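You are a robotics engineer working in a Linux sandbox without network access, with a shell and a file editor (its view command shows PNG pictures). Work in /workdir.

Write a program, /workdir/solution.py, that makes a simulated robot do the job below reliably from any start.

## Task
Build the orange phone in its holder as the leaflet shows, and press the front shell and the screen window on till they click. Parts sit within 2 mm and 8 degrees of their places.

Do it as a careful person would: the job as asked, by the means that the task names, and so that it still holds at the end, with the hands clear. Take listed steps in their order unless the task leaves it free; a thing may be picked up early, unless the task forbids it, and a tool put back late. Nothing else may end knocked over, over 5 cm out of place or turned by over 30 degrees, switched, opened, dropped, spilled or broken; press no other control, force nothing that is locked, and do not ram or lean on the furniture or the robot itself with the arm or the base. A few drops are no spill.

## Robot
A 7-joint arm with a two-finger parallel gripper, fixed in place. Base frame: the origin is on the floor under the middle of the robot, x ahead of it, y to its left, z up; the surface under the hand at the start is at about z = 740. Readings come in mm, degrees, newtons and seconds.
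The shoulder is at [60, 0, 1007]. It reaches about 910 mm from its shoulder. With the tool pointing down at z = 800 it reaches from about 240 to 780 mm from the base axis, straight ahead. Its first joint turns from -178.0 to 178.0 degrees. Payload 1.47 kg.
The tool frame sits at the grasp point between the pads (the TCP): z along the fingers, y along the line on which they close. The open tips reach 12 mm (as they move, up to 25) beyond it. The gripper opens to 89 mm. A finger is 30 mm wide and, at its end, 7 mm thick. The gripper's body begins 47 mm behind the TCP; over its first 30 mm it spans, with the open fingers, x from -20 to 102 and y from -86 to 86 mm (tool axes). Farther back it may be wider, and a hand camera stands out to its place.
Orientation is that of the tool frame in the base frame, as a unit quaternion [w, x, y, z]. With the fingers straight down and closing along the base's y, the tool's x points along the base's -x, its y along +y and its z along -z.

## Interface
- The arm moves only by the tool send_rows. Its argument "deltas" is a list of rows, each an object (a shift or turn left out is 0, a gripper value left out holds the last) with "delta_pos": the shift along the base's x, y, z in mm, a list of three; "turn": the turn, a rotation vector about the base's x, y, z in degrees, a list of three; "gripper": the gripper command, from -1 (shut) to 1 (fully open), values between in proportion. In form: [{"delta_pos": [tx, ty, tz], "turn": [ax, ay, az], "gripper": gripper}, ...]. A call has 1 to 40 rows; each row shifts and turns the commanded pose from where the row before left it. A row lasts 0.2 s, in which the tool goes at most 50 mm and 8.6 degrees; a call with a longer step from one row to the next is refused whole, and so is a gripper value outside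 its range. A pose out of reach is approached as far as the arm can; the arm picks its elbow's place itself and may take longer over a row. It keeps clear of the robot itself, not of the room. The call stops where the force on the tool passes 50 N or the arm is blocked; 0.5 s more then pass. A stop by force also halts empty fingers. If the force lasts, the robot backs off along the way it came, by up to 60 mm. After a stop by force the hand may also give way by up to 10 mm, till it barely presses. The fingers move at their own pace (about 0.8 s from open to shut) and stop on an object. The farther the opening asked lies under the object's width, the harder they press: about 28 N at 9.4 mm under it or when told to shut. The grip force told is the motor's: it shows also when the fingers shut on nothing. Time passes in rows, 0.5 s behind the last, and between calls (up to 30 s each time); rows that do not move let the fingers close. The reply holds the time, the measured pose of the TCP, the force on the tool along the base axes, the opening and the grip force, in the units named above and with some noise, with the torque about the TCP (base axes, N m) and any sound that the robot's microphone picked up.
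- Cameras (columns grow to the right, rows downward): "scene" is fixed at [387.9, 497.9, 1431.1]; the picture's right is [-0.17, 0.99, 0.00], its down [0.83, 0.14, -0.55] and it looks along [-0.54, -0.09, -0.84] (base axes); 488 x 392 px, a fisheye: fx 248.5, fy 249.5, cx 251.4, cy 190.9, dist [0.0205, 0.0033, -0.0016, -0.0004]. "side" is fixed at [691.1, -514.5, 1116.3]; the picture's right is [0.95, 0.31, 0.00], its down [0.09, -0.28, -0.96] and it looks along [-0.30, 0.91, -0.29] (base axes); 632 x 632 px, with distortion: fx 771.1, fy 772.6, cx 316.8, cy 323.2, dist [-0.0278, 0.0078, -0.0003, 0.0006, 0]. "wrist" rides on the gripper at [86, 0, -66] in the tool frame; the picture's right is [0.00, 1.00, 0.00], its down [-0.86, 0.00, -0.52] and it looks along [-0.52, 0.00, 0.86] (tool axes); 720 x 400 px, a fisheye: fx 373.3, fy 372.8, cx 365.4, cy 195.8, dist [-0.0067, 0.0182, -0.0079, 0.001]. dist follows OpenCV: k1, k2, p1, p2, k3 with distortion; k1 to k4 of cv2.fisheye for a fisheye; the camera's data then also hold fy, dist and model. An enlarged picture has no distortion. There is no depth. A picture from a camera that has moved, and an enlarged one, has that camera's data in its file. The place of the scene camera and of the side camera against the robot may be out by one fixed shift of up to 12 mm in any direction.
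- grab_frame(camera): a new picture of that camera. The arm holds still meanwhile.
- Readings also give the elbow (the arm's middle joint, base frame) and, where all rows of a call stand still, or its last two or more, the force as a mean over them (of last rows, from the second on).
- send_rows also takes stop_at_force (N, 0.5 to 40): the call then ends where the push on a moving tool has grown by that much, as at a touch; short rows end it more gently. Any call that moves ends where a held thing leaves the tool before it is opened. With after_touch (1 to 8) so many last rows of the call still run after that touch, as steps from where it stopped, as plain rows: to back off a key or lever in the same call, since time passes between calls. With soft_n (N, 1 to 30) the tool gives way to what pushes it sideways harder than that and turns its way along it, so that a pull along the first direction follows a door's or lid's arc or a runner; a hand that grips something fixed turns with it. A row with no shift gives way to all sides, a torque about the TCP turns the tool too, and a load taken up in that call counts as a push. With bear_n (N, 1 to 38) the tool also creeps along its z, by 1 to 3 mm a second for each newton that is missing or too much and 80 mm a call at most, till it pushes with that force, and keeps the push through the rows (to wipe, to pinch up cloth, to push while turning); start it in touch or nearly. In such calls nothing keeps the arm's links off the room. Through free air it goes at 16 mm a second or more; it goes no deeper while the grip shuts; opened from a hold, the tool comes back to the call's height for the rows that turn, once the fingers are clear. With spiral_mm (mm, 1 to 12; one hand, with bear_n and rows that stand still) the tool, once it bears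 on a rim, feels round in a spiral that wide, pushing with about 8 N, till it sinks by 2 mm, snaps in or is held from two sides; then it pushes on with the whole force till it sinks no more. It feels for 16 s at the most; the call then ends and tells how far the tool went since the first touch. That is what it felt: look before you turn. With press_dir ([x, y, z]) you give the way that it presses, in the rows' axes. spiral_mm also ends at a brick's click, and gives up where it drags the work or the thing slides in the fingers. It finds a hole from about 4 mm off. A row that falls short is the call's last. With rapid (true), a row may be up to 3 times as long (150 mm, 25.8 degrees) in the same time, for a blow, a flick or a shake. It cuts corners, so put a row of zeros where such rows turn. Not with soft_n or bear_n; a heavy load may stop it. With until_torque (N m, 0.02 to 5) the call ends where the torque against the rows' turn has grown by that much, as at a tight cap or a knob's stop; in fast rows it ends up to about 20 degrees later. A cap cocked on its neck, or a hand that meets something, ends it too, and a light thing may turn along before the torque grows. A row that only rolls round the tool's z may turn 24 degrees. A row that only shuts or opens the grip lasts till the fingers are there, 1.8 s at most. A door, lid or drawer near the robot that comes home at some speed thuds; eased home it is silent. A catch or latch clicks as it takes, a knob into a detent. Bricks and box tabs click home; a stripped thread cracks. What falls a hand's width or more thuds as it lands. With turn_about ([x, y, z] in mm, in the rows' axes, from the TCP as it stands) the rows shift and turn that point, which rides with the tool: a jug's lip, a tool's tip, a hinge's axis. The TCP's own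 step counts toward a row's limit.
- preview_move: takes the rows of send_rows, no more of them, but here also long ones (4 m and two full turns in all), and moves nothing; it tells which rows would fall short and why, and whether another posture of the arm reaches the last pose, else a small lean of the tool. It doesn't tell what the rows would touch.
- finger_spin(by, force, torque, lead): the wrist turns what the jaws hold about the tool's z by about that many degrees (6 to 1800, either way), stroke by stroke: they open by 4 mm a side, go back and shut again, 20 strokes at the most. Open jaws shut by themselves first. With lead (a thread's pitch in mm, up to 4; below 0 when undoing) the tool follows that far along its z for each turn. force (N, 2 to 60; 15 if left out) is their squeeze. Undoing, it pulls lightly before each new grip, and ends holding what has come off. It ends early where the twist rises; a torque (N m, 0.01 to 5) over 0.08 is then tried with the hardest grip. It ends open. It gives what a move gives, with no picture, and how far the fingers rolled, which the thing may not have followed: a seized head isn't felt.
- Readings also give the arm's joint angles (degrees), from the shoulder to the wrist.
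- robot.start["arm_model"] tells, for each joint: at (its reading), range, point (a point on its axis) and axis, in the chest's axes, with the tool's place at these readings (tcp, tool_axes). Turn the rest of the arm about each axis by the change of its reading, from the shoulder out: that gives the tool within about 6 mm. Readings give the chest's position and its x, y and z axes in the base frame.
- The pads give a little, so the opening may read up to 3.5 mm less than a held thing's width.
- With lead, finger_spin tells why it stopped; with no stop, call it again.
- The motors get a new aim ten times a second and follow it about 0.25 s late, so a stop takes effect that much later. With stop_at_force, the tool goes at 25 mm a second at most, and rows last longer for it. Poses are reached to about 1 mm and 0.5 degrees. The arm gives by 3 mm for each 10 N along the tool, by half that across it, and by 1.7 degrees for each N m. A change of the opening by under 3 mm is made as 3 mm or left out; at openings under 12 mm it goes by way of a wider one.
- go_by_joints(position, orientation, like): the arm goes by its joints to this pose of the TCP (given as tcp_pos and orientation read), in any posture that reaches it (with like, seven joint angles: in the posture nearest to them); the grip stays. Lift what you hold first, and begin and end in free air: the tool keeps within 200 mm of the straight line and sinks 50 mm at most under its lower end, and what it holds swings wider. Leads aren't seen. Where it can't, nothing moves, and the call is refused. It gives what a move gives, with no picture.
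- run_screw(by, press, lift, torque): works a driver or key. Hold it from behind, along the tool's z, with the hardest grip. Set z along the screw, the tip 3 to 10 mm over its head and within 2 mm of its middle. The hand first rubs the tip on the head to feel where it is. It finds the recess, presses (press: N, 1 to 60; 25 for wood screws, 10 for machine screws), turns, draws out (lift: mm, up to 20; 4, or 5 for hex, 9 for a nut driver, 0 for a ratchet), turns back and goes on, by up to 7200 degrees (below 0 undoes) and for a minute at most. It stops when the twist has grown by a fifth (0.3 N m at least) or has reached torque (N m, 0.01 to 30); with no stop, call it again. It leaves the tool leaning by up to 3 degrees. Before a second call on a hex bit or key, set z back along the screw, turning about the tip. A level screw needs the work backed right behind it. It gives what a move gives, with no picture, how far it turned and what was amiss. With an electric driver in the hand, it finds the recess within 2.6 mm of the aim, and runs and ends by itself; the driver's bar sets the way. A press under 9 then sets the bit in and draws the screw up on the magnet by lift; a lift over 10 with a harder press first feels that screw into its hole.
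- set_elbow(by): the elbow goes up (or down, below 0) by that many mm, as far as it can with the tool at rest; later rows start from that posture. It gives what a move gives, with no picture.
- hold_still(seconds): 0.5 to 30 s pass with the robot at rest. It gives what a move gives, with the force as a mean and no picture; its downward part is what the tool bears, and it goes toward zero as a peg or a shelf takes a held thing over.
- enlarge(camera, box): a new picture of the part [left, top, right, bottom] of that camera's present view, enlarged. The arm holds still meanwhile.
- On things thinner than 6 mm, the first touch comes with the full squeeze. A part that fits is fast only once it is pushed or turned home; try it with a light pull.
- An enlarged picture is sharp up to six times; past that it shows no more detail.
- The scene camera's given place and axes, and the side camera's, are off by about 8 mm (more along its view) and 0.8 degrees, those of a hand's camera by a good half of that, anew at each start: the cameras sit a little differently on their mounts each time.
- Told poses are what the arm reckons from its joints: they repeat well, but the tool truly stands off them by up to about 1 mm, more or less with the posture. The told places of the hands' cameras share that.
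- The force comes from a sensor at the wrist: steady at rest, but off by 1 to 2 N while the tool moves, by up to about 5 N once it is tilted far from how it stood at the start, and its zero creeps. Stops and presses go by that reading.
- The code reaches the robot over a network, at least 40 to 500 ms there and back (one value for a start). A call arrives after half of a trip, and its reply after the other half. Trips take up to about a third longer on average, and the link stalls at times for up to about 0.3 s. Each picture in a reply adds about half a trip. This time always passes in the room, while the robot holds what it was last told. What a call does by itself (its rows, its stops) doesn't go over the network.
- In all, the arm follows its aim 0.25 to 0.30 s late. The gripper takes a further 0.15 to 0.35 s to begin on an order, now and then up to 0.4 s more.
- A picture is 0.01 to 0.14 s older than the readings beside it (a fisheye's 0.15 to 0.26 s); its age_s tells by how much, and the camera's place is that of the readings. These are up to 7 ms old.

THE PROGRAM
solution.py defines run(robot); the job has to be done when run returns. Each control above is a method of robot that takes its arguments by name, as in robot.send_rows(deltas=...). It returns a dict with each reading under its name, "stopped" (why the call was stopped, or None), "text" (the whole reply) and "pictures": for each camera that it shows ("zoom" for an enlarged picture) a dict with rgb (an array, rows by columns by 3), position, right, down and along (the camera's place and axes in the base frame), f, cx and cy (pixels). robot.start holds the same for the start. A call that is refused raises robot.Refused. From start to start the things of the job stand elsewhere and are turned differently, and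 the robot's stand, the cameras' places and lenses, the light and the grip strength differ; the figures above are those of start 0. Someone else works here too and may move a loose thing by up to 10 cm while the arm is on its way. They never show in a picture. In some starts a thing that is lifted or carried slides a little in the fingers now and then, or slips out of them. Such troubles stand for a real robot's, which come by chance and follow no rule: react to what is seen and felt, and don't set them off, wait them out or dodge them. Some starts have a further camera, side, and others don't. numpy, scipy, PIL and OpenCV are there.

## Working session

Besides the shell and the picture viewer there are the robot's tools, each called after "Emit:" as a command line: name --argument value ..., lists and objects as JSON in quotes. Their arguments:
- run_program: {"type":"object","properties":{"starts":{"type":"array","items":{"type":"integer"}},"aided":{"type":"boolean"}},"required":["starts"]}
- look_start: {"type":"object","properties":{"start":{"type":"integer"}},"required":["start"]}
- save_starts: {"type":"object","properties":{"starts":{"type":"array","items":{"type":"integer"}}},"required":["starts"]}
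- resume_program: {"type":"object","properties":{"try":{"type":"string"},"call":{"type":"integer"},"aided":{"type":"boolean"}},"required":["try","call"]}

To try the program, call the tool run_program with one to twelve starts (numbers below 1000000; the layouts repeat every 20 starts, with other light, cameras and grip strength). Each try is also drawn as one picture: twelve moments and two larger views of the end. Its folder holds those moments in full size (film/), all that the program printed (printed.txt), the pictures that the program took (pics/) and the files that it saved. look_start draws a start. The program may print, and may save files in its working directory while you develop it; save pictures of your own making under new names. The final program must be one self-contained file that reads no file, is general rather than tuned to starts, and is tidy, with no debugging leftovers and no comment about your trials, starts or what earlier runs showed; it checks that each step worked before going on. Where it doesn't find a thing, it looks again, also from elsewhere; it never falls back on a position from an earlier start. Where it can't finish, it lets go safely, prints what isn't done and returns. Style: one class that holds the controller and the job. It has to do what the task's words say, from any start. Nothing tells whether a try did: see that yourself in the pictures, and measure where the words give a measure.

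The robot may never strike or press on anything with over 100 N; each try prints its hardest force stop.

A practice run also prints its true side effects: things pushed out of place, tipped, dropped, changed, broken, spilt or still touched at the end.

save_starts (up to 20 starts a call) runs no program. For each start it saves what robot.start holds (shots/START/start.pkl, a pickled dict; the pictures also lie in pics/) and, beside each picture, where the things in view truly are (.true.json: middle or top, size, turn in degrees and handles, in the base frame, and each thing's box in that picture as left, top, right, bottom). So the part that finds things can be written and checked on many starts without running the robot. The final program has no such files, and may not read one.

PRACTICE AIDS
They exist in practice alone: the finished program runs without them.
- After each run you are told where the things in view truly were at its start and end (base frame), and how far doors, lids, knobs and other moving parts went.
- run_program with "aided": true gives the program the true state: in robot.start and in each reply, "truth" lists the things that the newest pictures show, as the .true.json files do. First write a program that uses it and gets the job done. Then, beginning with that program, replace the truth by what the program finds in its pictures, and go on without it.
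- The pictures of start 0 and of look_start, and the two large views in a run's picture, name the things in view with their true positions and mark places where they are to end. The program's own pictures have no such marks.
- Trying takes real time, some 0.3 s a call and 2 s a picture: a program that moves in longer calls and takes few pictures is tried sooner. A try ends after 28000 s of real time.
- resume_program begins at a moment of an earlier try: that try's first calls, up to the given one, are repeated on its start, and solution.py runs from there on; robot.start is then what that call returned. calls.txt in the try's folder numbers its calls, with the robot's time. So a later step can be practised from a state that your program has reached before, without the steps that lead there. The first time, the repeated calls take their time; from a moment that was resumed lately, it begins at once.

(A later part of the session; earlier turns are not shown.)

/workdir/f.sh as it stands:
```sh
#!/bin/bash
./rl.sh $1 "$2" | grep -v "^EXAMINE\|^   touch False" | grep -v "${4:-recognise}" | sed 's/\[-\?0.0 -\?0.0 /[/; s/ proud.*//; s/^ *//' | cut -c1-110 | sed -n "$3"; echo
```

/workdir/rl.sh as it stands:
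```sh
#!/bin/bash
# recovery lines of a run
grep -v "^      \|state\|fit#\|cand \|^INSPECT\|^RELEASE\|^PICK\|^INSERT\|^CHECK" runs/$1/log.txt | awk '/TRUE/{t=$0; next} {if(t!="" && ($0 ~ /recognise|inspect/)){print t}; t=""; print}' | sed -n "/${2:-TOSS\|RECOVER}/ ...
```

Emit:
run_program --starts '[1060,1061,1062,1063,1064,1065,1066,1067,1068,1069,1070,1071]'

```text
start 1060: the program ran to its end; ended at 1340 s after 682 calls; force stops 0; side effects: none; picture: runs/029_start1060/film.png
truly, at the start (base frame, mm): rear housing middle [343.0, 436.0, 752.0], turned -47.0 degrees; phone cell middle [580.0, 249.0, 756.0], turned -44.0 degrees; ringer middle [626.0, 210.0, 756.0], turned -44.0 degrees; vibrator motor middle [491.0, 152.0, 756.0], turned -44.0 degrees; rear camera middle [534.0, 110.0, 756.0], turned -44.0 degrees; torch diode middle [456.0, 117.0, 756.0], turned -44.0 degrees; torch diode middle [499.0, 75.0, 756.0], turned -44.0 degrees; earphone connector middle [574.0, 66.0, 756.0], turned -44.0 degrees; aerial strip middle [547.0, 176.0, 756.0], turned -44.0 degrees; charging connector middle [540.0, 31.0, 756.0], turned -44.0 degrees; mouthpiece capsule middle [421.0, 81.0, 756.0], turned -44.0 degrees; main board middle [648.0, 138.0, 754.0], turned -44.0 degrees; phone screen middle [251.0, 350.0, 755.0], turned -47.0 degrees; earpiece middle [464.0, 39.0, 755.0], turned -44.0 degrees; call key strip middle [261.0, 232.0, 757.0], turned -47.0 degrees; number pad middle [195.0, 297.0, 757.0], turned -47.0 degrees
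truly, at the end (base frame, mm): rear housing middle [462.0, 264.0, 756.0], turned -45.0 degrees; phone cell middle [452.0, 254.0, 755.0], turned -45.0 degrees; ringer middle [474.0, 292.0, 755.0], turned -45.0 degrees; vibrator motor middle [493.0, 272.0, 755.0], turned -45.0 degrees; rear camera middle [497.0, 296.0, 755.0], turned -45.0 degrees; torch diode middle [512.0, 299.0, 755.0], turned -45.0 degrees; torch diode middle [497.0, 314.0, 755.0], turned -45.0 degrees; earphone connector middle [482.0, 311.0, 755.0], turned -45.0 degrees; aerial strip middle [428.0, 230.0, 755.0], turned -45.0 degrees; charging connector middle [415.0, 227.0, 755.0], turned -44.0 degrees; mouthpiece capsule middle [428.0, 214.0, 755.0], turned -44.0 degrees; main board middle [462.0, 264.0, 760.0], turned -45.0 degrees; phone screen middle [479.0, 281.0, 762.0], turned -45.0 degrees; earpiece middle [504.0, 306.0, 762.0], turned -45.0 degrees; call key strip middle [452.0, 254.0, 763.0], turned -45.0 degrees; number pad middle [431.0, 233.0, 763.0], turned -45.0 degrees
window:1/4 | fitted 18

start 1061: the program ran to its end; ended at 1551 s after 763 calls; force stops 0; side effects: none; picture: runs/029_start1061/film.png
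truly, at the start (base frame, mm): rear housing middle [343.0, 446.0, 752.0], turned -44.0 degrees; phone cell middle [601.0, 242.0, 756.0], turned -47.0 degrees; ringer middle [645.0, 201.0, 756.0], turned -47.0 degrees; vibrator motor middle [508.0, 148.0, 756.0], turned -47.0 degrees; rear camera middle [549.0, 104.0, 756.0], turned -47.0 degrees; torch diode middle [471.0, 114.0, 756.0], turned -47.0 degrees; torch diode middle [513.0, 70.0, 756.0], turned -47.0 degrees; earphone connector middle [587.0, 58.0, 756.0], turned -47.0 degrees; aerial strip middle [565.0, 169.0, 756.0], turned -47.0 degrees; charging connector middle [552.0, 25.0, 756.0], turned -47.0 degrees; mouthpiece capsule middle [435.0, 79.0, 756.0], turned -47.0 degrees; main board middle [664.0, 128.0, 754.0], turned -47.0 degrees; phone screen middle [256.0, 355.0, 755.0], turned -44.0 degrees; earpiece middle [476.0, 36.0, 755.0], turned -47.0 degrees; call key strip middle [271.0, 238.0, 757.0], turned -44.0 degrees; number pad middle [203.0, 300.0, 757.0], turned -44.0 degrees
truly, at the end (base frame, mm): rear housing middle [462.0, 265.0, 756.0], turned -45.0 degrees; phone cell middle [452.0, 255.0, 755.0], turned -45.0 degrees; ringer middle [473.0, 292.0, 755.0], turned -27.0 degrees; vibrator motor middle [492.0, 273.0, 755.0], turned -45.0 degrees; rear camera middle [497.0, 296.0, 755.0], turned -45.0 degrees; torch diode middle [512.0, 299.0, 755.0], turned -45.0 degrees; torch diode middle [497.0, 315.0, 755.0], turned -45.0 degrees; earphone connector middle [482.0, 311.0, 755.0], turned -45.0 degrees; aerial strip middle [427.0, 230.0, 755.0], turned -45.0 degrees; charging connector middle [414.0, 227.0, 755.0], turned -45.0 degrees; mouthpiece capsule middle [427.0, 214.0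, 755.0], turned -48.0 degrees; main board middle [462.0, 265.0, 760.0], turned -45.0 degrees; phone screen middle [479.0, 281.0, 762.0], turned -45.0 degrees; earpiece middle [503.0, 306.0, 762.0], turned -44.0 degrees; call key strip middle [451.0, 254.0, 763.0], turned -45.0 degrees; number pad middle [431.0, 234.0, 763.0], turned -45.0 degrees
LOST ringer:2/2R1 board:1/6 call ke:1/2R1 | fitted 18

start 1062: the program ran to its end; ended at 1470 s after 640 calls; force stops 0; side effects: none; picture: runs/029_start1062/film.png
truly, at the start (base frame, mm): rear housing middle [361.0, 400.0, 752.0], turned -30.0 degrees; phone cell middle [623.0, 213.0, 756.0], turned -42.0 degrees; ringer middle [670.0, 176.0, 756.0], turned -42.0 degrees; vibrator motor middle [537.0, 113.0, 756.0], turned -42.0 degrees; rear camera middle [581.0, 73.0, 756.0], turned -42.0 degrees; torch diode middle [503.0, 76.0, 756.0], turned -42.0 degrees; torch diode middle [547.0, 36.0, 756.0], turned -42.0 degrees; earphone connector middle [622.0, 29.0, 756.0], turned -42.0 degrees; aerial strip middle [592.0, 138.0, 756.0], turned -42.0 degrees; charging connector middle [590.0, -6.0, 756.0], turned -42.0 degrees; mouthpiece capsule middle [469.0, 39.0, 756.0], turned -42.0 degrees; main board middle [694.0, 105.0, 754.0], turned -42.0 degrees; phone screen middle [296.0, 307.0, 755.0], turned -41.0 degrees; earpiece middle [513.0, -1.0, 755.0], turned -42.0 degrees; call key strip middle [317.0, 190.0, 757.0], turned -41.0 degrees; number pad middle [245.0, 248.0, 757.0], turned -41.0 degrees
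truly, at the end (base frame, mm): rear housing middle [497.0, 229.0, 756.0], turned -45.0 degrees; phone cell middle [487.0, 219.0, 755.0], turned -45.0 degrees; ringer middle [508.0, 257.0, 755.0], turned -45.0 degrees; vibrator motor middle [527.0, 237.0, 755.0], turned -46.0 degrees; rear camera middle [532.0, 261.0, 755.0], turned -45.0 degrees; torch diode middle [532.0, 280.0, 755.0], turned -44.0 degrees; torch diode middle [548.0, 264.0, 755.0], turned -44.0 degrees; earphone connector middle [518.0, 276.0, 755.0], turned -45.0 degrees; aerial strip middle [463.0, 194.0, 755.0], turned -45.0 degrees; charging connector middle [450.0, 191.0, 755.0], turned -45.0 degrees; mouthpiece capsule middle [462.0, 179.0, 755.0], turned -41.0 degrees; main board middle [497.0, 229.0, 760.0], turned -45.0 degrees; phone screen middle [514.0, 246.0, 762.0], turned -45.0 degrees; earpiece middle [539.0, 270.0, 762.0], turned -45.0 degrees; call key strip middle [487.0, 219.0, 763.0], turned -45.0 degrees; number pad middle [466.0, 198.0, 763.0], turned -45.0 degrees
 | fitted 18

start 1063: the program ran to its end; ended at 591 s after 264 calls; force stops 0; side effects: none; picture: runs/029_start1063/film.png
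truly, at the start (base frame, mm): rear housing middle [519.0, 483.0, 752.0], turned -45.0 degrees; phone cell middle [769.0, 294.0, 756.0], turned -47.0 degrees; ringer middle [813.0, 253.0, 756.0], turned -47.0 degrees; vibrator motor middle [676.0, 200.0, 756.0], turned -47.0 degrees; rear camera middle [717.0, 157.0, 756.0], turned -47.0 degrees; torch diode middle [640.0, 166.0, 756.0], turned -47.0 degrees; torch diode middle [681.0, 122.0, 756.0], turned -47.0 degrees; earphone connector middle [756.0, 110.0, 756.0], turned -47.0 degrees; aerial strip middle [733.0, 221.0, 756.0], turned -47.0 degrees; charging connector middle [721.0, 77.0, 756.0], turned -47.0 degrees; mouthpiece capsule middle [604.0, 131.0, 756.0], turned -47.0 degrees; main board middle [833.0, 180.0, 754.0], turned -47.0 degrees; phone screen middle [430.0, 393.0, 755.0], turned -45.0 degrees; earpiece middle [645.0, 88.0, 755.0], turned -47.0 degrees; call key strip middle [444.0, 276.0, 757.0], turned -45.0 degrees; number pad middle [376.0, 338.0, 757.0], turned -45.0 degrees
truly, at the end (base frame, mm): rear housing middle [639.0, 300.0, 756.0], turned -45.0 degrees; phone cell middle [630.0, 290.0, 755.0], turned -45.0 degrees; ringer middle [553.0, 376.0, 749.0], turned -101.0 degrees; vibrator motor middle [670.0, 307.0, 755.0], turned -45.0 degrees; rear camera middle [718.0, 157.0, 756.0], turned -47.0 degrees; torch diode middle [640.0, 166.0, 756.0], turned -47.0 degrees; torch diode middle [681.0, 122.0, 756.0], turned -47.0 degrees; earphone connector middle [756.0, 110.0, 756.0], turned -47.0 degrees; aerial strip middle [734.0, 221.0, 756.0], turned -47.0 degrees; charging connector middle [721.0, 77.0, 756.0], turned -47.0 degrees; mouthpiece capsule middle [604.0,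 132.0, 756.0], turned -47.0 degrees; main board middle [833.0, 180.0, 754.0], turned -47.0 degrees; phone screen middle [430.0, 393.0, 755.0], turned -45.0 degrees; earpiece middle [645.0, 88.0, 755.0], turned -47.0 degrees; call key strip middle [444.0, 276.0, 757.0], turned -45.0 degrees; number pad middle [376.0, 338.0, 757.0], turned -45.0 degrees
LOST drag drag drag FAIL ringer:1/0R4 | fitted 3

start 1064: the program ran to its end; ended at 1783 s after 813 calls; force stops 0; side effects: none; picture: runs/029_start1064/film.png
truly, at the start (base frame, mm): rear housing middle [514.0, 128.0, 752.0], turned -92.0 degrees; phone cell middle [538.0, -200.0, 756.0], turned -85.0 degrees; ringer middle [548.0, -259.0, 756.0], turned -85.0 degrees; vibrator motor middle [407.0, -216.0, 756.0], turned -85.0 degrees; rear camera middle [413.0, -275.0, 756.0], turned -85.0 degrees; torch diode middle [357.0, -220.0, 756.0], turned -85.0 degrees; torch diode middle [363.0, -280.0, 756.0], turned -85.0 degrees; earphone connector middle [414.0, -335.0, 756.0], turned -85.0 degrees; aerial strip middle [465.0, -235.0, 756.0], turned -85.0 degrees; charging connector middle [366.0, -340.0, 756.0], turned -85.0 degrees; mouthpiece capsule middle [308.0, -224.0, 756.0], turned -85.0 degrees; main board middle [518.0, -328.0, 754.0], turned -85.0 degrees; phone screen middle [388.0, 132.0, 755.0], turned -92.0 degrees; earpiece middle [313.0, -284.0, 755.0], turned -85.0 degrees; call key strip middle [311.0, 43.0, 757.0], turned -92.0 degrees; number pad middle [311.0, 135.0, 757.0], turned -92.0 degrees
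truly, at the end (base frame, mm): rear housing middle [464.0, -90.0, 756.0], turned -90.0 degrees; phone cell middle [449.0, -89.0, 755.0], turned -90.0 degrees; ringer middle [491.0, -77.0, 755.0], turned -83.0 degrees; vibrator motor middle [491.0, -106.0, 755.0], turned -90.0 degrees; rear camera middle [510.0, -91.0, 755.0], turned -90.0 degrees; torch diode middle [523.0, -78.0, 755.0], turned -90.0 degrees; torch diode middle [523.0, -100.0, 755.0], turned -90.0 degrees; earphone connector middle [511.0, -70.0, 755.0], turned -89.0 degrees; aerial strip middle [415.0, -90.0, 755.0], turned -90.0 degrees; charging connector middle [403.0, -82.0, 755.0], turned -90.0 degrees; mouthpiece capsule middle [403.0, -101.0, 755.0], turned -83.0 degrees; main board middle [463.0, -90.0, 760.0], turned -90.0 degrees; phone screen middle [487.0, -90.0, 762.0], turned -90.0 degrees; earpiece middle [522.0, -90.0, 762.0], turned -90.0 degrees; call key strip middle [449.0, -90.0, 763.0], turned -90.0 degrees; number pad middle [420.0, -90.0, 763.0], turned -90.0 degrees
earphon:1/2R1 camera:1/4 aerial:1/2R1 earpiec:1/2R1 | fitted 18

start 1065: the program ran to its end; ended at 57 s after 17 calls; force stops 0; side effects: none; picture: runs/029_start1065/film.png
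truly, at the start (base frame, mm): rear housing middle [516.0, 71.0, 752.0], turned -92.0 degrees; phone cell middle [535.0, -254.0, 756.0], turned -91.0 degrees; ringer middle [538.0, -314.0, 756.0], turned -91.0 degrees; vibrator motor middle [403.0, -257.0, 756.0], turned -91.0 degrees; rear camera middle [402.0, -317.0, 756.0], turned -91.0 degrees; torch diode middle [353.0, -256.0, 756.0], turned -91.0 degrees; torch diode middle [352.0, -316.0, 756.0], turned -91.0 degrees; earphone connector middle [398.0, -377.0, 756.0], turned -91.0 degrees; aerial strip middle [459.0, -281.0, 756.0], turned -91.0 degrees; charging connector middle [350.0, -376.0, 756.0], turned -91.0 degrees; mouthpiece capsule middle [303.0, -256.0, 756.0], turned -91.0 degrees; main board middle [502.0, -380.0, 754.0], turned -91.0 degrees; phone screen middle [390.0, 76.0, 755.0], turned -92.0 degrees; earpiece middle [302.0, -316.0, 755.0], turned -91.0 degrees; call key strip middle [312.0, -13.0, 757.0], turned -92.0 degrees; number pad middle [313.0, 80.0, 757.0], turned -92.0 degrees
truly, at the end (base frame, mm): rear housing middle [516.0, 71.0, 752.0], turned -92.0 degrees; phone cell middle [535.0, -254.0, 756.0], turned -91.0 degrees; ringer middle [538.0, -314.0, 756.0], turned -91.0 degrees; vibrator motor middle [403.0, -257.0, 756.0], turned -91.0 degrees; rear camera middle [402.0, -317.0, 756.0], turned -91.0 degrees; torch diode middle [353.0, -256.0, 756.0], turned -91.0 degrees; torch diode middle [352.0, -316.0, 756.0], turned -91.0 degrees; earphone connector middle [398.0, -377.0, 756.0], turned -91.0 degrees; aerial strip middle [459.0, -281.0, 756.0], turned -91.0 degrees; charging connector middle [350.0, -376.0, 756.0], turned -91.0 degrees; mouthpiece capsule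 middle [303.0, -256.0, 756.0], turned -91.0 degrees; main board middle [502.0, -380.0, 754.0], turned -91.0 degrees; phone screen middle [390.0, 76.0, 755.0], turned -92.0 degrees; earpiece middle [302.0, -316.0, 755.0], turned -91.0 degrees; call key strip middle [312.0, -13.0, 757.0], turned -92.0 degrees; number pad middle [313.0, 80.0, 757.0], turned -92.0 degrees
 | fitted 0

start 1066: the program ran to its end; ended at 1456 s after 670 calls; force stops 0; side effects: none; picture: runs/029_start1066/film.png
truly, at the start (base frame, mm): rear housing middle [513.0, 36.0, 752.0], turned -88.0 degrees; phone cell middle [547.0, -281.0, 756.0], turned -91.0 degrees; ringer middle [551.0, -341.0, 756.0], turned -91.0 degrees; vibrator motor middle [415.0, -283.0, 756.0], turned -91.0 degrees; rear camera middle [415.0, -343.0, 756.0], turned -91.0 degrees; torch diode middle [365.0, -283.0, 756.0], turned -91.0 degrees; torch diode middle [365.0, -343.0, 756.0], turned -91.0 degrees; earphone connector middle [410.0, -403.0, 756.0], turned -91.0 degrees; aerial strip middle [471.0, -308.0, 756.0], turned -91.0 degrees; charging connector middle [362.0, -403.0, 756.0], turned -91.0 degrees; mouthpiece capsule middle [315.0, -282.0, 756.0], turned -91.0 degrees; main board middle [514.0, -406.0, 754.0], turned -91.0 degrees; phone screen middle [387.0, 31.0, 755.0], turned -88.0 degrees; earpiece middle [315.0, -342.0, 755.0], turned -91.0 degrees; call key strip middle [317.0, -64.0, 757.0], turned -88.0 degrees; number pad middle [310.0, 28.0, 757.0], turned -88.0 degrees
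truly, at the end (base frame, mm): rear housing middle [464.0, -189.0, 756.0], turned -90.0 degrees; phone cell middle [450.0, -189.0, 755.0], turned -90.0 degrees; ringer middle [492.0, -178.0, 755.0], turned -92.0 degrees; vibrator motor middle [491.0, -206.0, 755.0], turned -91.0 degrees; rear camera middle [511.0, -192.0, 755.0], turned -90.0 degrees; torch diode middle [524.0, -201.0, 755.0], turned -90.0 degrees; torch diode middle [524.0, -178.0, 755.0], turned -90.0 degrees; earphone connector middle [511.0, -171.0, 755.0], turned -90.0 degrees; aerial strip middle [415.0, -189.0, 755.0], turned -90.0 degrees; charging connector middle [404.0, -182.0, 755.0], turned -90.0 degrees; mouthpiece capsule middle [403.0, -200.0, 755.0], turned -91.0 degrees; main board middle [464.0, -190.0, 760.0], turned -90.0 degrees; phone screen middle [488.0, -190.0, 762.0], turned -90.0 degrees; earpiece middle [523.0, -190.0, 762.0], turned -90.0 degrees; call key strip middle [450.0, -190.0, 763.0], turned -90.0 degrees; number pad middle [421.0, -190.0, 763.0], turned -90.0 degrees
 | fitted 18

start 1067: the program ran to its end; ended at 1299 s after 650 calls; force stops 0; side effects: none; picture: runs/029_start1067/film.png
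truly, at the start (base frame, mm): rear housing middle [519.0, 396.0, 752.0], turned -44.0 degrees; phone cell middle [773.0, 204.0, 756.0], turned -47.0 degrees; ringer middle [817.0, 162.0, 756.0], turned -47.0 degrees; vibrator motor middle [679.0, 111.0, 756.0], turned -47.0 degrees; rear camera middle [719.0, 67.0, 756.0], turned -47.0 degrees; torch diode middle [642.0, 77.0, 756.0], turned -47.0 degrees; torch diode middle [682.0, 33.0, 756.0], turned -47.0 degrees; earphone connector middle [757.0, 20.0, 756.0], turned -47.0 degrees; aerial strip middle [736.0, 131.0, 756.0], turned -47.0 degrees; charging connector middle [722.0, -12.0, 756.0], turned -47.0 degrees; mouthpiece capsule middle [605.0, 43.0, 756.0], turned -47.0 degrees; main board middle [835.0, 89.0, 754.0], turned -47.0 degrees; phone screen middle [431.0, 305.0, 755.0], turned -44.0 degrees; earpiece middle [646.0, -1.0, 755.0], turned -47.0 degrees; call key strip middle [446.0, 188.0, 757.0], turned -44.0 degrees; number pad middle [378.0, 250.0, 757.0], turned -44.0 degrees
truly, at the end (base frame, mm): rear housing middle [639.0, 229.0, 756.0], turned -45.0 degrees; phone cell middle [629.0, 220.0, 755.0], turned -45.0 degrees; ringer middle [650.0, 257.0, 755.0], turned -49.0 degrees; vibrator motor middle [669.0, 237.0, 755.0], turned -45.0 degrees; rear camera middle [673.0, 261.0, 755.0], turned -45.0 degrees; torch diode middle [674.0, 279.0, 755.0], turned -45.0 degrees; torch diode middle [689.0, 264.0, 755.0], turned -45.0 degrees; earphone connector middle [659.0, 276.0, 755.0], turned -45.0 degrees; aerial strip middle [604.0, 195.0, 755.0], turned -45.0 degrees; charging connector middle [592.0, 192.0, 755.0], turned -46.0 degrees; mouthpiece capsule middle [604.0, 179.0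, 755.0], turned -48.0 degrees; main board middle [639.0, 229.0, 760.0], turned -45.0 degrees; phone screen middle [655.0, 246.0, 762.0], turned -45.0 degrees; earpiece middle [680.0, 271.0, 762.0], turned -45.0 degrees; call key strip middle [628.0, 219.0, 763.0], turned -45.0 degrees; number pad middle [608.0, 198.0, 763.0], turned -44.0 degrees
 | fitted 18

start 1068: the program ran to its end; ended at 1351 s after 673 calls; force stops 0; side effects: none; picture: runs/029_start1068/film.png
truly, at the start (base frame, mm): rear housing middle [506.0, 114.0, 752.0], turned -89.0 degrees; phone cell middle [556.0, -191.0, 756.0], turned -90.0 degrees; ringer middle [560.0, -251.0, 756.0], turned -90.0 degrees; vibrator motor middle [424.0, -195.0, 756.0], turned -90.0 degrees; rear camera middle [424.0, -255.0, 756.0], turned -90.0 degrees; torch diode middle [374.0, -195.0, 756.0], turned -90.0 degrees; torch diode middle [374.0, -255.0, 756.0], turned -90.0 degrees; earphone connector middle [420.0, -315.0, 756.0], turned -90.0 degrees; aerial strip middle [480.0, -219.0, 756.0], turned -90.0 degrees; charging connector middle [372.0, -315.0, 756.0], turned -90.0 degrees; mouthpiece capsule middle [324.0, -195.0, 756.0], turned -90.0 degrees; main board middle [524.0, -317.0, 754.0], turned -90.0 degrees; phone screen middle [380.0, 112.0, 755.0], turned -89.0 degrees; earpiece middle [324.0, -255.0, 755.0], turned -90.0 degrees; call key strip middle [308.0, 19.0, 757.0], turned -89.0 degrees; number pad middle [303.0, 111.0, 757.0], turned -89.0 degrees
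truly, at the end (base frame, mm): rear housing middle [464.0, -90.0, 756.0], turned -90.0 degrees; phone cell middle [450.0, -90.0, 755.0], turned -90.0 degrees; ringer middle [492.0, -78.0, 755.0], turned -94.0 degrees; vibrator motor middle [491.0, -106.0, 755.0], turned -90.0 degrees; rear camera middle [511.0, -93.0, 755.0], turned -90.0 degrees; torch diode middle [524.0, -101.0, 755.0], turned -90.0 degrees; torch diode middle [524.0, -80.0, 755.0], turned -90.0 degrees; earphone connector middle [512.0, -72.0, 755.0], turned -90.0 degrees; aerial strip middle [415.0, -91.0, 755.0], turned -90.0 degrees; charging connector middle [404.0, -84.0, 755.0], turned -90.0 degrees; mouthpiece capsule middle [404.0, -102.0, 755.0], turned -92.0 degrees; main board middle [464.0, -91.0, 760.0], turned -90.0 degrees; phone screen middle [488.0, -90.0, 762.0], turned -90.0 degrees; earpiece middle [522.0, -91.0, 762.0], turned -90.0 degrees; call key strip middle [449.0, -90.0, 763.0], turned -90.0 degrees; number pad middle [420.0, -90.0, 763.0], turned -90.0 degrees
window:1/4 | fitted 18

start 1069: the program ran to its end; ended at 1385 s after 637 calls; force stops 0; side effects: none; picture: runs/029_start1069/film.png
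truly, at the start (base frame, mm): rear housing middle [421.0, 448.0, 752.0], turned -47.0 degrees; phone cell middle [648.0, 251.0, 756.0], turned -44.0 degrees; ringer middle [694.0, 212.0, 756.0], turned -44.0 degrees; vibrator motor middle [560.0, 153.0, 756.0], turned -44.0 degrees; rear camera middle [603.0, 112.0, 756.0], turned -44.0 degrees; torch diode middle [525.0, 117.0, 756.0], turned -44.0 degrees; torch diode middle [568.0, 76.0, 756.0], turned -44.0 degrees; earphone connector middle [643.0, 67.0, 756.0], turned -44.0 degrees; aerial strip middle [616.0, 177.0, 756.0], turned -44.0 degrees; charging connector middle [610.0, 32.0, 756.0], turned -44.0 degrees; mouthpiece capsule middle [490.0, 81.0, 756.0], turned -44.0 degrees; main board middle [717.0, 140.0, 754.0], turned -44.0 degrees; phone screen middle [329.0, 361.0, 755.0], turned -47.0 degrees; earpiece middle [533.0, 40.0, 755.0], turned -44.0 degrees; call key strip middle [339.0, 244.0, 757.0], turned -47.0 degrees; number pad middle [273.0, 308.0, 757.0], turned -47.0 degrees
truly, at the end (base frame, mm): rear housing middle [533.0, 265.0, 756.0], turned -45.0 degrees; phone cell middle [523.0, 255.0, 755.0], turned -45.0 degrees; ringer middle [544.0, 293.0, 755.0], turned -45.0 degrees; vibrator motor middle [563.0, 273.0, 755.0], turned -45.0 degrees; rear camera middle [568.0, 297.0, 755.0], turned -45.0 degrees; torch diode middle [583.0, 299.0, 755.0], turned -45.0 degrees; torch diode middle [567.0, 315.0, 755.0], turned -45.0 degrees; earphone connector middle [553.0, 312.0, 755.0], turned -45.0 degrees; aerial strip middle [498.0, 230.0, 755.0], turned -45.0 degrees; charging connector middle [486.0, 227.0, 755.0], turned -45.0 degrees; mouthpiece capsule middle [498.0, 215.0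, 755.0], turned -44.0 degrees; main board middle [533.0, 265.0, 760.0], turned -45.0 degrees; phone screen middle [550.0, 283.0, 762.0], turned -45.0 degrees; earpiece middle [574.0, 307.0, 762.0], turned -45.0 degrees; call key strip middle [523.0, 255.0, 763.0], turned -45.0 degrees; number pad middle [502.0, 235.0, 763.0], turned -45.0 degrees
window:1/3 | fitted 18

start 1070: the program ran to its end; ended at 2239 s after 965 calls; force stops 0; side effects: none; picture: runs/029_start1070/film.png
truly, at the start (base frame, mm): rear housing middle [524.0, 483.0, 752.0], turned -47.0 degrees; phone cell middle [782.0, 282.0, 756.0], turned -45.0 degrees; ringer middle [827.0, 243.0, 756.0], turned -45.0 degrees; vibrator motor middle [691.0, 187.0, 756.0], turned -45.0 degrees; rear camera middle [734.0, 144.0, 756.0], turned -45.0 degrees; torch diode middle [656.0, 151.0, 756.0], turned -45.0 degrees; torch diode middle [698.0, 109.0, 756.0], turned -45.0 degrees; earphone connector middle [773.0, 99.0, 756.0], turned -45.0 degrees; aerial strip middle [748.0, 209.0, 756.0], turned -45.0 degrees; charging connector middle [739.0, 65.0, 756.0], turned -45.0 degrees; mouthpiece capsule middle [620.0, 116.0, 756.0], turned -45.0 degrees; main board middle [848.0, 171.0, 754.0], turned -45.0 degrees; phone screen middle [431.0, 397.0, 755.0], turned -47.0 degrees; earpiece middle [663.0, 74.0, 755.0], turned -45.0 degrees; call key strip middle [439.0, 279.0, 757.0], turned -47.0 degrees; number pad middle [375.0, 345.0, 757.0], turned -47.0 degrees
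truly, at the end (base frame, mm): rear housing middle [639.0, 299.0, 756.0], turned -45.0 degrees; phone cell middle [629.0, 289.0, 755.0], turned -45.0 degrees; ringer middle [650.0, 328.0, 755.0], turned -46.0 degrees; vibrator motor middle [670.0, 307.0, 755.0], turned -45.0 degrees; rear camera middle [674.0, 331.0, 755.0], turned -45.0 degrees; torch diode middle [674.0, 349.0, 755.0], turned -45.0 degrees; torch diode middle [689.0, 334.0, 755.0], turned -45.0 degrees; earphone connector middle [659.0, 346.0, 755.0], turned -45.0 degrees; aerial strip middle [604.0, 265.0, 755.0], turned -45.0 degrees; charging connector middle [591.0, 262.0, 755.0], turned -45.0 degrees; mouthpiece capsule middle [604.0, 249.0, 755.0], turned -45.0 degrees; main board middle [639.0, 299.0, 760.0], turned -45.0 degrees; phone screen middle [656.0, 316.0, 762.0], turned -45.0 degrees; earpiece middle [681.0, 340.0, 762.0], turned -45.0 degrees; call key strip middle [629.0, 289.0, 763.0], turned -44.0 degrees; number pad middle [609.0, 268.0, 763.0], turned -45.0 degrees
LOST drag drag drag drag FAIL window:1/0R16 | fitted 17

start 1071: the program ran to its end; ended at 1322 s after 668 calls; force stops 0; side effects: none; picture: runs/029_start1071/film.png
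truly, at the start (base frame, mm): rear housing middle [384.0, 409.0, 752.0], turned -46.0 degrees; phone cell middle [629.0, 217.0, 756.0], turned -42.0 degrees; ringer middle [676.0, 180.0, 756.0], turned -42.0 degrees; vibrator motor middle [543.0, 117.0, 756.0], turned -42.0 degrees; rear camera middle [588.0, 77.0, 756.0], turned -42.0 degrees; torch diode middle [510.0, 80.0, 756.0], turned -42.0 degrees; torch diode middle [554.0, 40.0, 756.0], turned -42.0 degrees; earphone connector middle [629.0, 33.0, 756.0], turned -42.0 degrees; aerial strip middle [599.0, 142.0, 756.0], turned -42.0 degrees; charging connector middle [597.0, -2.0, 756.0], turned -42.0 degrees; mouthpiece capsule middle [476.0, 43.0, 756.0], turned -42.0 degrees; main board middle [701.0, 109.0, 754.0], turned -42.0 degrees; phone screen middle [294.0, 321.0, 755.0], turned -46.0 degrees; earpiece middle [520.0, 3.0, 755.0], turned -42.0 degrees; call key strip middle [305.0, 203.0, 757.0], turned -46.0 degrees; number pad middle [239.0, 267.0, 757.0], turned -46.0 degrees
truly, at the end (base frame, mm): rear housing middle [498.0, 230.0, 756.0], turned -45.0 degrees; phone cell middle [488.0, 220.0, 755.0], turned -45.0 degrees; ringer middle [509.0, 258.0, 755.0], turned -44.0 degrees; vibrator motor middle [528.0, 237.0, 755.0], turned -44.0 degrees; rear camera middle [532.0, 261.0, 755.0], turned -45.0 degrees; torch diode middle [532.0, 279.0, 755.0], turned -45.0 degrees; torch diode middle [548.0, 264.0, 755.0], turned -45.0 degrees; earphone connector middle [518.0, 276.0, 755.0], turned -45.0 degrees; aerial strip middle [463.0, 195.0, 755.0], turned -45.0 degrees; charging connector middle [450.0, 192.0, 755.0], turned -45.0 degrees; mouthpiece capsule middle [463.0, 179.0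, 755.0], turned -41.0 degrees; main board middle [498.0, 230.0, 760.0], turned -45.0 degrees; phone screen middle [515.0, 246.0, 762.0], turned -45.0 degrees; earpiece middle [539.0, 271.0, 762.0], turned -45.0 degrees; call key strip middle [488.0, 219.0, 763.0], turned -45.0 degrees; number pad middle [467.0, 199.0, 763.0], turned -45.0 degrees
ringer:2/2R1 | fitted 18
```

```bash
cd /workdir; cut -c1-200 runs/029_start1065/log.txt; ./f.sh 029_start1063 "RECOVER" 1,60p XXX; ./f.sh 029_start1070 "RECOVER" 1,50p XXX
```

```text
      1 send t=1.5 p=[495.2, -198.5, 1099.5] F=[0.0, 0.2, -0.2] o=88.8   
   fit#1 holder f=0.51 d=[-0.49 0.87 -1.64] [-0.09 -0.09 0.53] at [474.60 -145.34 748.36] [-0.14 -0.00 -89.47]
      2 go_b t=10.2 p=[466.0, -109.1, 1102.3] F=[0.6, 0.1, 0.9] o=88.8 [88, 63, -135, 132, 61, 78, -45]  
      3 send t=11.9 p=[466.1, -109.2, 1102.1] F=[0.6, 0.1, 0.9] o=88.8   
   fit#2 holder f=0.47 d=[0.02 -1.82 -1.14] [0.01 0.02 -0.08] at [459.65 -133.09 748.86] [0.02 0.01 -90.08]
      5 go_b t=17.6 p=[356.5, -297.1, 1101.5] F=[0.4, 0.9, 1.1] o=88.8 [58, 63, -135, 132, 61, 78, -45]  
      6 send t=19.3 p=[356.7, -296.8, 1101.7] F=[0.3, 0.6, 1.3] o=88.8   
   fit#3 holder f=0.56 d=[-2.36 1.97 -0.96] [-0.01 -0.20 -0.01] at [463.54 -138.32 749.04] [-0.16 -0.15 -90.01]
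      8 go_b t=31.1 p=[465.3, 108.4, 1101.9] F=[0.7, 0.0, 0.3] o=88.8 [-112, 46, 142, 134, -42, 60, 32]  
      9 send t=32.8 p=[465.4, 108.4, 1102.2] F=[0.5, -0.3, 0.7] o=88.8   
   fit#4 holder f=0.45 d=[1.40 -0.90 -0.51] [-0.00 0.14 -0.30] at [457.24 -128.65 749.49] [0.11 0.11 -90.30]
      11 go_b t=39.0 p=[357.5, 296.2, 1101.7] F=[0.9, -0.6, 0.3] o=88.8 [-84, 46, 143, 135, -40, 58, 30]  
      12 send t=41.4 p=[356.7, 297.3, 1101.8] F=[0.8, -0.4, 0.3] o=88.8   
   fit#5 holder f=0.08 d=[5.09 2.04 -0.02] [0.00 0.00 1.43] at [782.56 70.51 749.98] [0.00 -0.00 -173.57]
      14 go_b t=47.7 p=[169.7, 405.0, 1102.0] F=[0.6, -0.5, -0.3] o=88.8 [-53, 46, 143, 134, -41, 59, 31]  
      15 send t=50.2 p=[168.6, 405.2, 1101.9] F=[0.7, -0.7, -0.3] o=88.8   
   fit#6 holder f=0.13 d=[3.39 -0.26 -0.05] [0.01 -0.00 1.74] at [8.17 470.11 749.95] [0.00 -0.01 -138.26]
   find_holder False
      17 send t=56.8 p=[168.6, 405.3, 1191.9] F=[0.7, -0.6, -0.5] o=88.8   
Not fitted: housing, cell, motor, ringer, earphone connector, camera, left diode, right diode, mouthpiece, charging connector, aerial, board, earpiece, screen, number pad, call keys, shell, window
RECOVER ringer
arrivals#161 ['[61.1 66]', '[158.9 93]']
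recognise 0.7 back [60.0 66.1 -10][-0]
examine ('back', '[60.0 66.1 -10][-0]')
RESCUE ('ringer', 'back') [60.0 66.1 -10][-0] 0
touch True tip 2.0
drag True [52.0 66.1 -10][-0]
recognise 0.8 top [56.5 66.7 -9][-0]
examine ('top', '[56.5 66.7 -10][-0]')
RESCUE ('ringer', 'top') [56.5 66.7 -10][-0] 0
touch True tip 0.8
drag True [50.8 72.4 -10][-0]
recognise 0.8 top [56.0 67.3 -8][-0]
examine ('top', '[56.0 67.3 -10][-0]')
RESCUE ('ringer', 'top') [56.0 67.3 -10][-0] 1
touch True tip 1.0
drag True [50.4 61.6 -10][-0]
recognise 1.2 top [54.0 67.7 -10][-0]
examine ('top', '[54.0 67.8 -10][-0]')
RESCUE ('ringer', 'top') [54.0 67.8 -10][-0] 0
grips [(-75, 45, 0, '0.9'), (-75, 32, 0, '2.9')]
arrivals#215 ['[-114.6 -5]', '[51.8 67]']
recognise 0.3 back [-114.8 -7.2 3][-0]
examine None
recognise 0.1 side [51.6 68.0 -10][-23]
examine None
arrivals#221 ['[156.0 91]']
recognise 0.1 side [153.2 87.0 2][-1]
examine None
arrivals#227 []
arrivals#229 ['[-115.8 -6]', '[-114.2 -63]', '[-111.1 -97]']
recognise 0.3 back [-115.5 -7.4 3][-0]
examine None
recognise 0.2 side [-113.1 -57.1 2][0]
examine None
recognise 0.1 side [-116.5 -97.5 2][-90]
examine None
arrivals#239 ['[-115.4 -6]']
recognise 0.3 back [-115.3 -8.1 3][-0]
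examine None
recover False
RECOVER ringer
arrivals#243 ['[-114.3 -5]', '[51.9 67]']
recognise 0.3 back [-114.8 -7.3 3][-0]
examine None
recognise 0.1 back [50.3 67.0 -10][-0]
examine None
arrivals#249 ['[155.8 91]']
recognise 0.1 side [153.1 87.0 2][-1]
examine None
arrivals#253 ['[100.1 67]']
recognise 0.2 side [98.7 65.0 -2][-1]
examine None
arrivals#257 ['[-115.7 -6]']
recognise 0.3 back [-115.3 -7.6 3][-0]
examine None
arrivals#261 ['[-115.3 -6]']
recognise 0.4 back [-115.0 -8.4 3][-0]
examine None
recover False

RECOVER window
arrivals#611 ['[-9.8 17]', '[-123.7 -81]']
recognise 0.5 top [13.6 20.6 13][-0.2 0.1 -0]
examine None
recognise 0.3 top [-127.6 -74.0 3][-4.5 27.5 -3]
examine None
arrivals#619 ['[-2.4 -30]', '[-217.4 -77]', '[-210.5 26]', '[-119.0 -75]', '[-118.9 21]']
recognise 0.3 top [-211.0 -70.4 3][-5.5 -28.2 -0]
examine None
recognise 0.3 top [-237.2 24.4 -3][-7.3 -1.2 -0]
examine None
arrivals#625 ['[1.6 1]', '[-210.2 45]', '[-117.7 46]', '[-122.9 -80]', '[-215.1 -107]']
recognise 0.3 top [-236.3 45.9 -5][-0.6 19.3 -2]
examine None
recognise 0.2 top [-94.6 42.0 -4][15.9 0.7 1]
examine None
arrivals#631 ['[5.1 -31]', '[240.7 35]', '[116.5 68]', '[142.4 16]']
recognise 0.6 top [246.0 39.1 8][-0.3 -0.6 -0]
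examine ('top', '[246.0 39.1 8][-0.3 -0.6 -0]')
RESCUE ('window', 'top') [246.0 39.1 8][-0.3 -0.6 -0] 0
grips [(0, 32, 0, '-2.5'), (0, 45, 0, '-2.5'), (0, 32, 0, '-2.5'), (0, 32, 0, '-2.5'), (0, 45, 0, '-2.5')]
recognise 0.6 top [246.3 39.5 9][-0.4 0.4 -0]
examine ('top', '[246.3 39.5 9][-0.4 0.4 -0]')
RESCUE ('window', 'top') [246.3 39.5 9][-0.4 0.4 -0] 1
grips [(0, 32, 0, '-2.5'), (0, 45, 0, '-2.5'), (0, 32, 0, '-2.5'), (0, 45, 0, '-2.5'), (0, 45, 0, '-2.5')]
recognise 0.6 top [246.1 39.8 10][-1.3 -2.0 -0]
examine ('top', '[246.1 39.8 10][-1.3 -2.0 -0]')
RESCUE ('window', 'top') [246.1 39.8 10][-1.3 -2.0 -0] 2
drag True [246.1 39.8 10][-1.3 -2.0 -0]
recognise 0.6 top [246.2 39.6 9][-0.0 -1.6 -0]
examine ('top', '[246.2 39.6 9][-0.0 -1.6 -0]')
RESCUE ('window', 'top') [246.2 39.6 9][-0.0 -1.6 -0] 3
grips [(0, 32, 0, '-2.5'), (0, 45, 0, '-2.5'), (0, 32, 0, '-2.5'), (0, 32, 0, '-2.5'), (0, 45, 0, '-2.5')]
recognise 0.6 top [246.2 39.6 9][-0.3 -1.7 -0]
examine ('top', '[246.2 39.6 9][-0.3 -1.7 -0]')
RESCUE ('window', 'top') [246.2 39.6 9][-0.3 -1.7 -0] 4
grips [(0, 32, 0, '-2.5'), (0, 45, 0, '-2.5'), (0, 32, 0, '-2.5'), (0, 32, 0, '-2.5'), (0, 45, 0, '-2.5')]
recognise 0.5 top [246.2 39.4 9][-0.2 -0.1 -0]
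examine ('top', '[246.2 39.4 9][-0.2 -0.1 -0]')
arrivals#718 []
arrivals#722 ['[-2.5 -30]', '[-217.4 -77]', '[-210.6 26]', '[-119.1 -75]', '[-119.1 20]']
recognise 0.3 top [-208.0 -72.3 1][15.5 2.5 -3]
examine None
recognise 0.3 top [-237.0 27.7 -4][-22.7 2.1 2]
examine None
arrivals#730 ['[1.7 1]', '[-210.2 45]', '[-117.7 46]', '[-122.9 -80]', '[-214.5 -77]']
recognise 0.2 top [-236.2 43.4 -4][17.4 20.8 -3]
examine None
recognise 0.2 top [-94.8 44.1 -4][-17.4 -19.9 -3]
examine None
```

```bash
cd /workdir; grep -n -A3 "^EXAMINE" runs/029_start1070/log.txt | grep "fit#" | head -9 | cut -c1-60; grep -A4 "^EXAMINE" runs/029_start1063/log.txt | grep "fit#.*top" | head -8 | cut -c1-120; awk '/^RESCUE/{p++} p==1' runs/029_start1063/log.txt | cut -c1-150 | head -30;  awk '/^RESCUE/{p++} p==4' runs/029_start1063/log.txt | cut -c1-150 | head -22
```

```text
1016-   fit#235 window/top f=0.37 d=[0.90 2.05 -1.26] [-0.98
1017-   fit#236 window/top f=0.51 d=[-0.00 0.91 -0.52] [0.89
1041-   fit#256 window/top f=0.36 d=[0.74 0.12 0.79] [0.10 0
1042-   fit#257 window/top f=0.36 d=[-0.02 0.05 0.26] [-0.46
1071-   fit#277 window/top f=0.34 d=[-0.64 -0.68 0.36] [0.00
1072-   fit#278 window/top f=0.34 d=[0.01 0.02 0.17] [-0.03 
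1096-   fit#298 window/top f=0.30 d=[-0.62 0.34 -0.34] [1.12
1097-   fit#299 window/top f=0.30 d=[-0.01 -0.07 -0.00] [0.1
1124-   fit#319 window/top f=0.28 d=[0.07 0.46 0.57] [-1.39 
   fit#59 ringer/top f=0.22 d=[-2.19 0.06 -0.28] [-0.00 0.00 0.00] at [58.76 66.15 -10.82] [-0.00 0.00 -0.00]
   fit#63 ringer/top f=0.51 d=[4.50 0.57 1.33] [-0.00 -0.00 -0.00] at [56.53 66.75 -9.21] [-0.00 0.00 -0.00]
   fit#67 ringer/top f=0.53 d=[5.19 -5.06 1.76] [-0.00 -0.00 -0.00] at [56.07 67.34 -8.78] [-0.00 0.00 -0.00]
   fit#71 ringer/top f=0.89 d=[3.68 6.09 0.19] [0.00 -0.00 -0.00] at [54.09 67.78 -10.36] [-0.00 0.00 -0.00]
   fit#75 ringer/top f=0.26 d=[-2.28 -3.61 0.95] [-0.00 -0.00 -0.00] at [-115.57 -7.09 5.41] [-0.00 0.00 -0.00]
   fit#78 ringer/top f=0.07 d=[-3.41 0.85 0.03] [-0.00 -0.00 -0.00] at [50.23 68.55 -10.51] [-0.00 0.00 -0.00]
   fit#81 ringer/top f=0.15 d=[0.11 0.63 -0.08] [-0.00 0.00 0.00] at [156.46 89.77 2.37] [-0.00 0.00 -0.00]
   fit#84 ringer/top f=0.23 d=[1.51 -2.02 1.03] [-0.00 -0.00 -0.00] at [-116.15 -7.03 5.49] [-0.00 0.00 -0.00]
RESCUE ('ringer', 'back') [60.03 66.17 -10.54][-0.00 0.00 -0.00] 0
      166 send t=368.1 p=[587.7, 353.5, 934.8] F=[0.5, 0.3, 0.9] o=89.0 [-24, 33, 62, 111, -45, 27, 17]  
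      168 send t=377.5 p=[729.0, 305.2, 783.8] F=[0.5, 0.6, 0.5] o=0.0 [-16, 75, 61, 70, -44, 45, -41]  
      169 send t=379.5 p=[729.4, 305.4, 781.0] F=[0.0, 0.7, 2.2] o=0.0  T7 
   touch True tip 2.06 proud -5.94
      170 send t=382.3 p=[723.2, 310.6, 779.6] F=[-0.1, 0.2, 0.5] o=0.0 [-16, 75, 60, 71, -44, 43, -40]  
RELEASE ringer
      171 send t=383.8 p=[723.2, 311.1, 797.7] F=[0.3, 0.1, 1.0] o=0.0   
   drag True [52.03 66.17 -10.54][-0.00 0.00 -0.00]
EXAMINE [52.03 66.17 -10.54][-0.00 0.00 -0.00] 8
      172 send t=384.9 p=[722.7, 310.5, 851.3] F=[0.4, 0.4, 0.8] o=0.0   
      173 go_b t=386.3 p=[723.4, 310.5, 851.5] F=[0.5, 0.4, 1.0] o=0.0 [-10, 59, 47, 73, -19, 44, -49]  
      174 send t=391.0 p=[698.5, 282.1, 804.9] F=[0.9, 0.1, 1.1] o=89.0 [-4, 46, 30, 98, -20, 14, -15]  
   fit#63 ringer/top f=0.51 d=[4.50 0.57 1.33] [-0.00 -0.00 -0.00] at [56.53 66.75 -9.21] [-0.00 0.00 -0.00]
   fit#64 ringer/back f=0.29 d=[6.41 2.10 -0.05] [0.00 0.00 0.00] at [58.44 68.28 -10.59] [-0.00 0.00 -0.00]
   fit#65 ringer/side f=0.44 d=[-7.49 3.64 0.04] [0.00 -0.00 -89.99] at [44.54 69.82 -10.50] [-0.00 -0.00 -89.99]
   recognise 0.81 top [56.53 66.75 -9.21][-0.00 0.00 -0.00]
      176 send t=393.1 p=[698.2, 282.2, 866.7] F=[0.8, 0.4, 1.0] o=89.0   
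      177 go_b t=394.6 p=[698.4, 282.8, 867.8] F=[0.8, 0.7, 0.7] o=89.0 [-22, 51, 54, 95, -48, 28, 4]  
      178 send t=397.6 p=[730.3, 250.3, 805.3] F=[0.5, 0.3, 0.5] o=89.0 [-20, 59, 48, 89, -50, 25, -2]  
   fit#66 ringer/top f=0.27 d=[-0.24 -0.24 0.00] [0.00 -0.00 -0.00] at [56.30 66.51 -9.21] [-0.00 0.00 -0.00]
   examine ('top', '[56.53 66.75 -10.54][-0.00 0.00 -0.00]')
RESCUE ('ringer', 'top') [54.09 67.82 -10.54][-0.00 0.00 -0.00] 0
      200 send t=454.8 p=[586.1, 356.4, 935.4] F=[0.7, 0.8, 0.8] o=89.0 [-22, 31, 60, 111, -42, 26, 15]  
   grips [(-75, 45, 0, '0.9'), (-75, 32, 0, '2.9')]
      202 send t=462.7 p=[719.8, 313.7, 783.6] F=[1.4, 0.0, 0.6] o=27.2 [26, 57, 13, 72, -71, 53, 108]  
      203 send t=468.6 p=[720.3, 313.2, 769.7] F=[1.5, -0.1, 2.9] o=27.2   
   touch False tip -9.06 proud -17.06
      204 send t=470.8 p=[720.1, 313.0, 770.5] F=[1.2, 0.2, 0.6] o=27.2   
      205 send t=472.7 p=[720.0, 313.1, 770.5] F=[1.4, 0.3, 1.2] o=27.2   
      206 send t=474.6 p=[719.9, 313.3, 770.4] F=[1.2, 0.0, 0.7] o=27.2   
      207 send t=475.9 p=[719.9, 313.3, 770.5] F=[1.4, 0.0, 0.7] o=19.5   
      208 send t=479.1 p=[720.4, 313.4, 806.5] F=[1.4, 0.5, 0.7] o=19.5 [25, 55, 16, 72, -71, 55, 107]  
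      209 send t=482.7 p=[578.6, 402.5, 807.1] F=[1.2, -0.1, 0.8] o=6.1 [37, 46, 18, 86, -69, 63, 121] stopped in row 16: the held thing left the tool
RELEASE ringer
      210 send t=484.0 p=[578.3, 402.6, 807.0] F=[1.1, 0.2, 0.6] o=13.1   
      211 send t=485.6 p=[578.6, 402.4, 825.5] F=[1.4, 0.0, 1.0] o=13.1   
      212 send t=486.7 p=[578.0, 402.4, 862.2] F=[1.0, -0.2, 0.8] o=13.1   
      213 go_b t=488.3 p=[578.2, 402.3, 862.8] F=[1.1, -0.1, 0.9] o=13.1 [16, 51, 51, 86, -86, 82, 119]  
      214 send t=493.8 p=[586.5, 356.9, 935.4] F=[0.7, 0.4, 1.0] o=89.0 [-32, 49, 78, 108, -68, 40, 29]  
   arrivals#215 ['[-114.61 -5.17]', '[51.83 67.31]']
EXAMINE [-113.28 -3.48 4.46][-0.00 0.00 -0.00] 3.5
      216 send t=497.7 p=[531.9, 350.2, 819.5] F=[1.2, 0.3, 1.0] o=89.0 [-28, 50, 65, 119, -89, 28, 49]  
   fit#75 ringer/top f=0.26 d=[-2.28 -3.61 0.95] [-0.00 -0.00 -0.00] at [-115.57 -7.09 5.41] [-0.00 0.00 -0.00]
```

```bash
cd /workdir; python vf.py 029_start1063 59 63 71 75 029_start1070 236 029_start1065 1 2 3 -c 4 -s 420 -z 25
```

```text
(no output)
```

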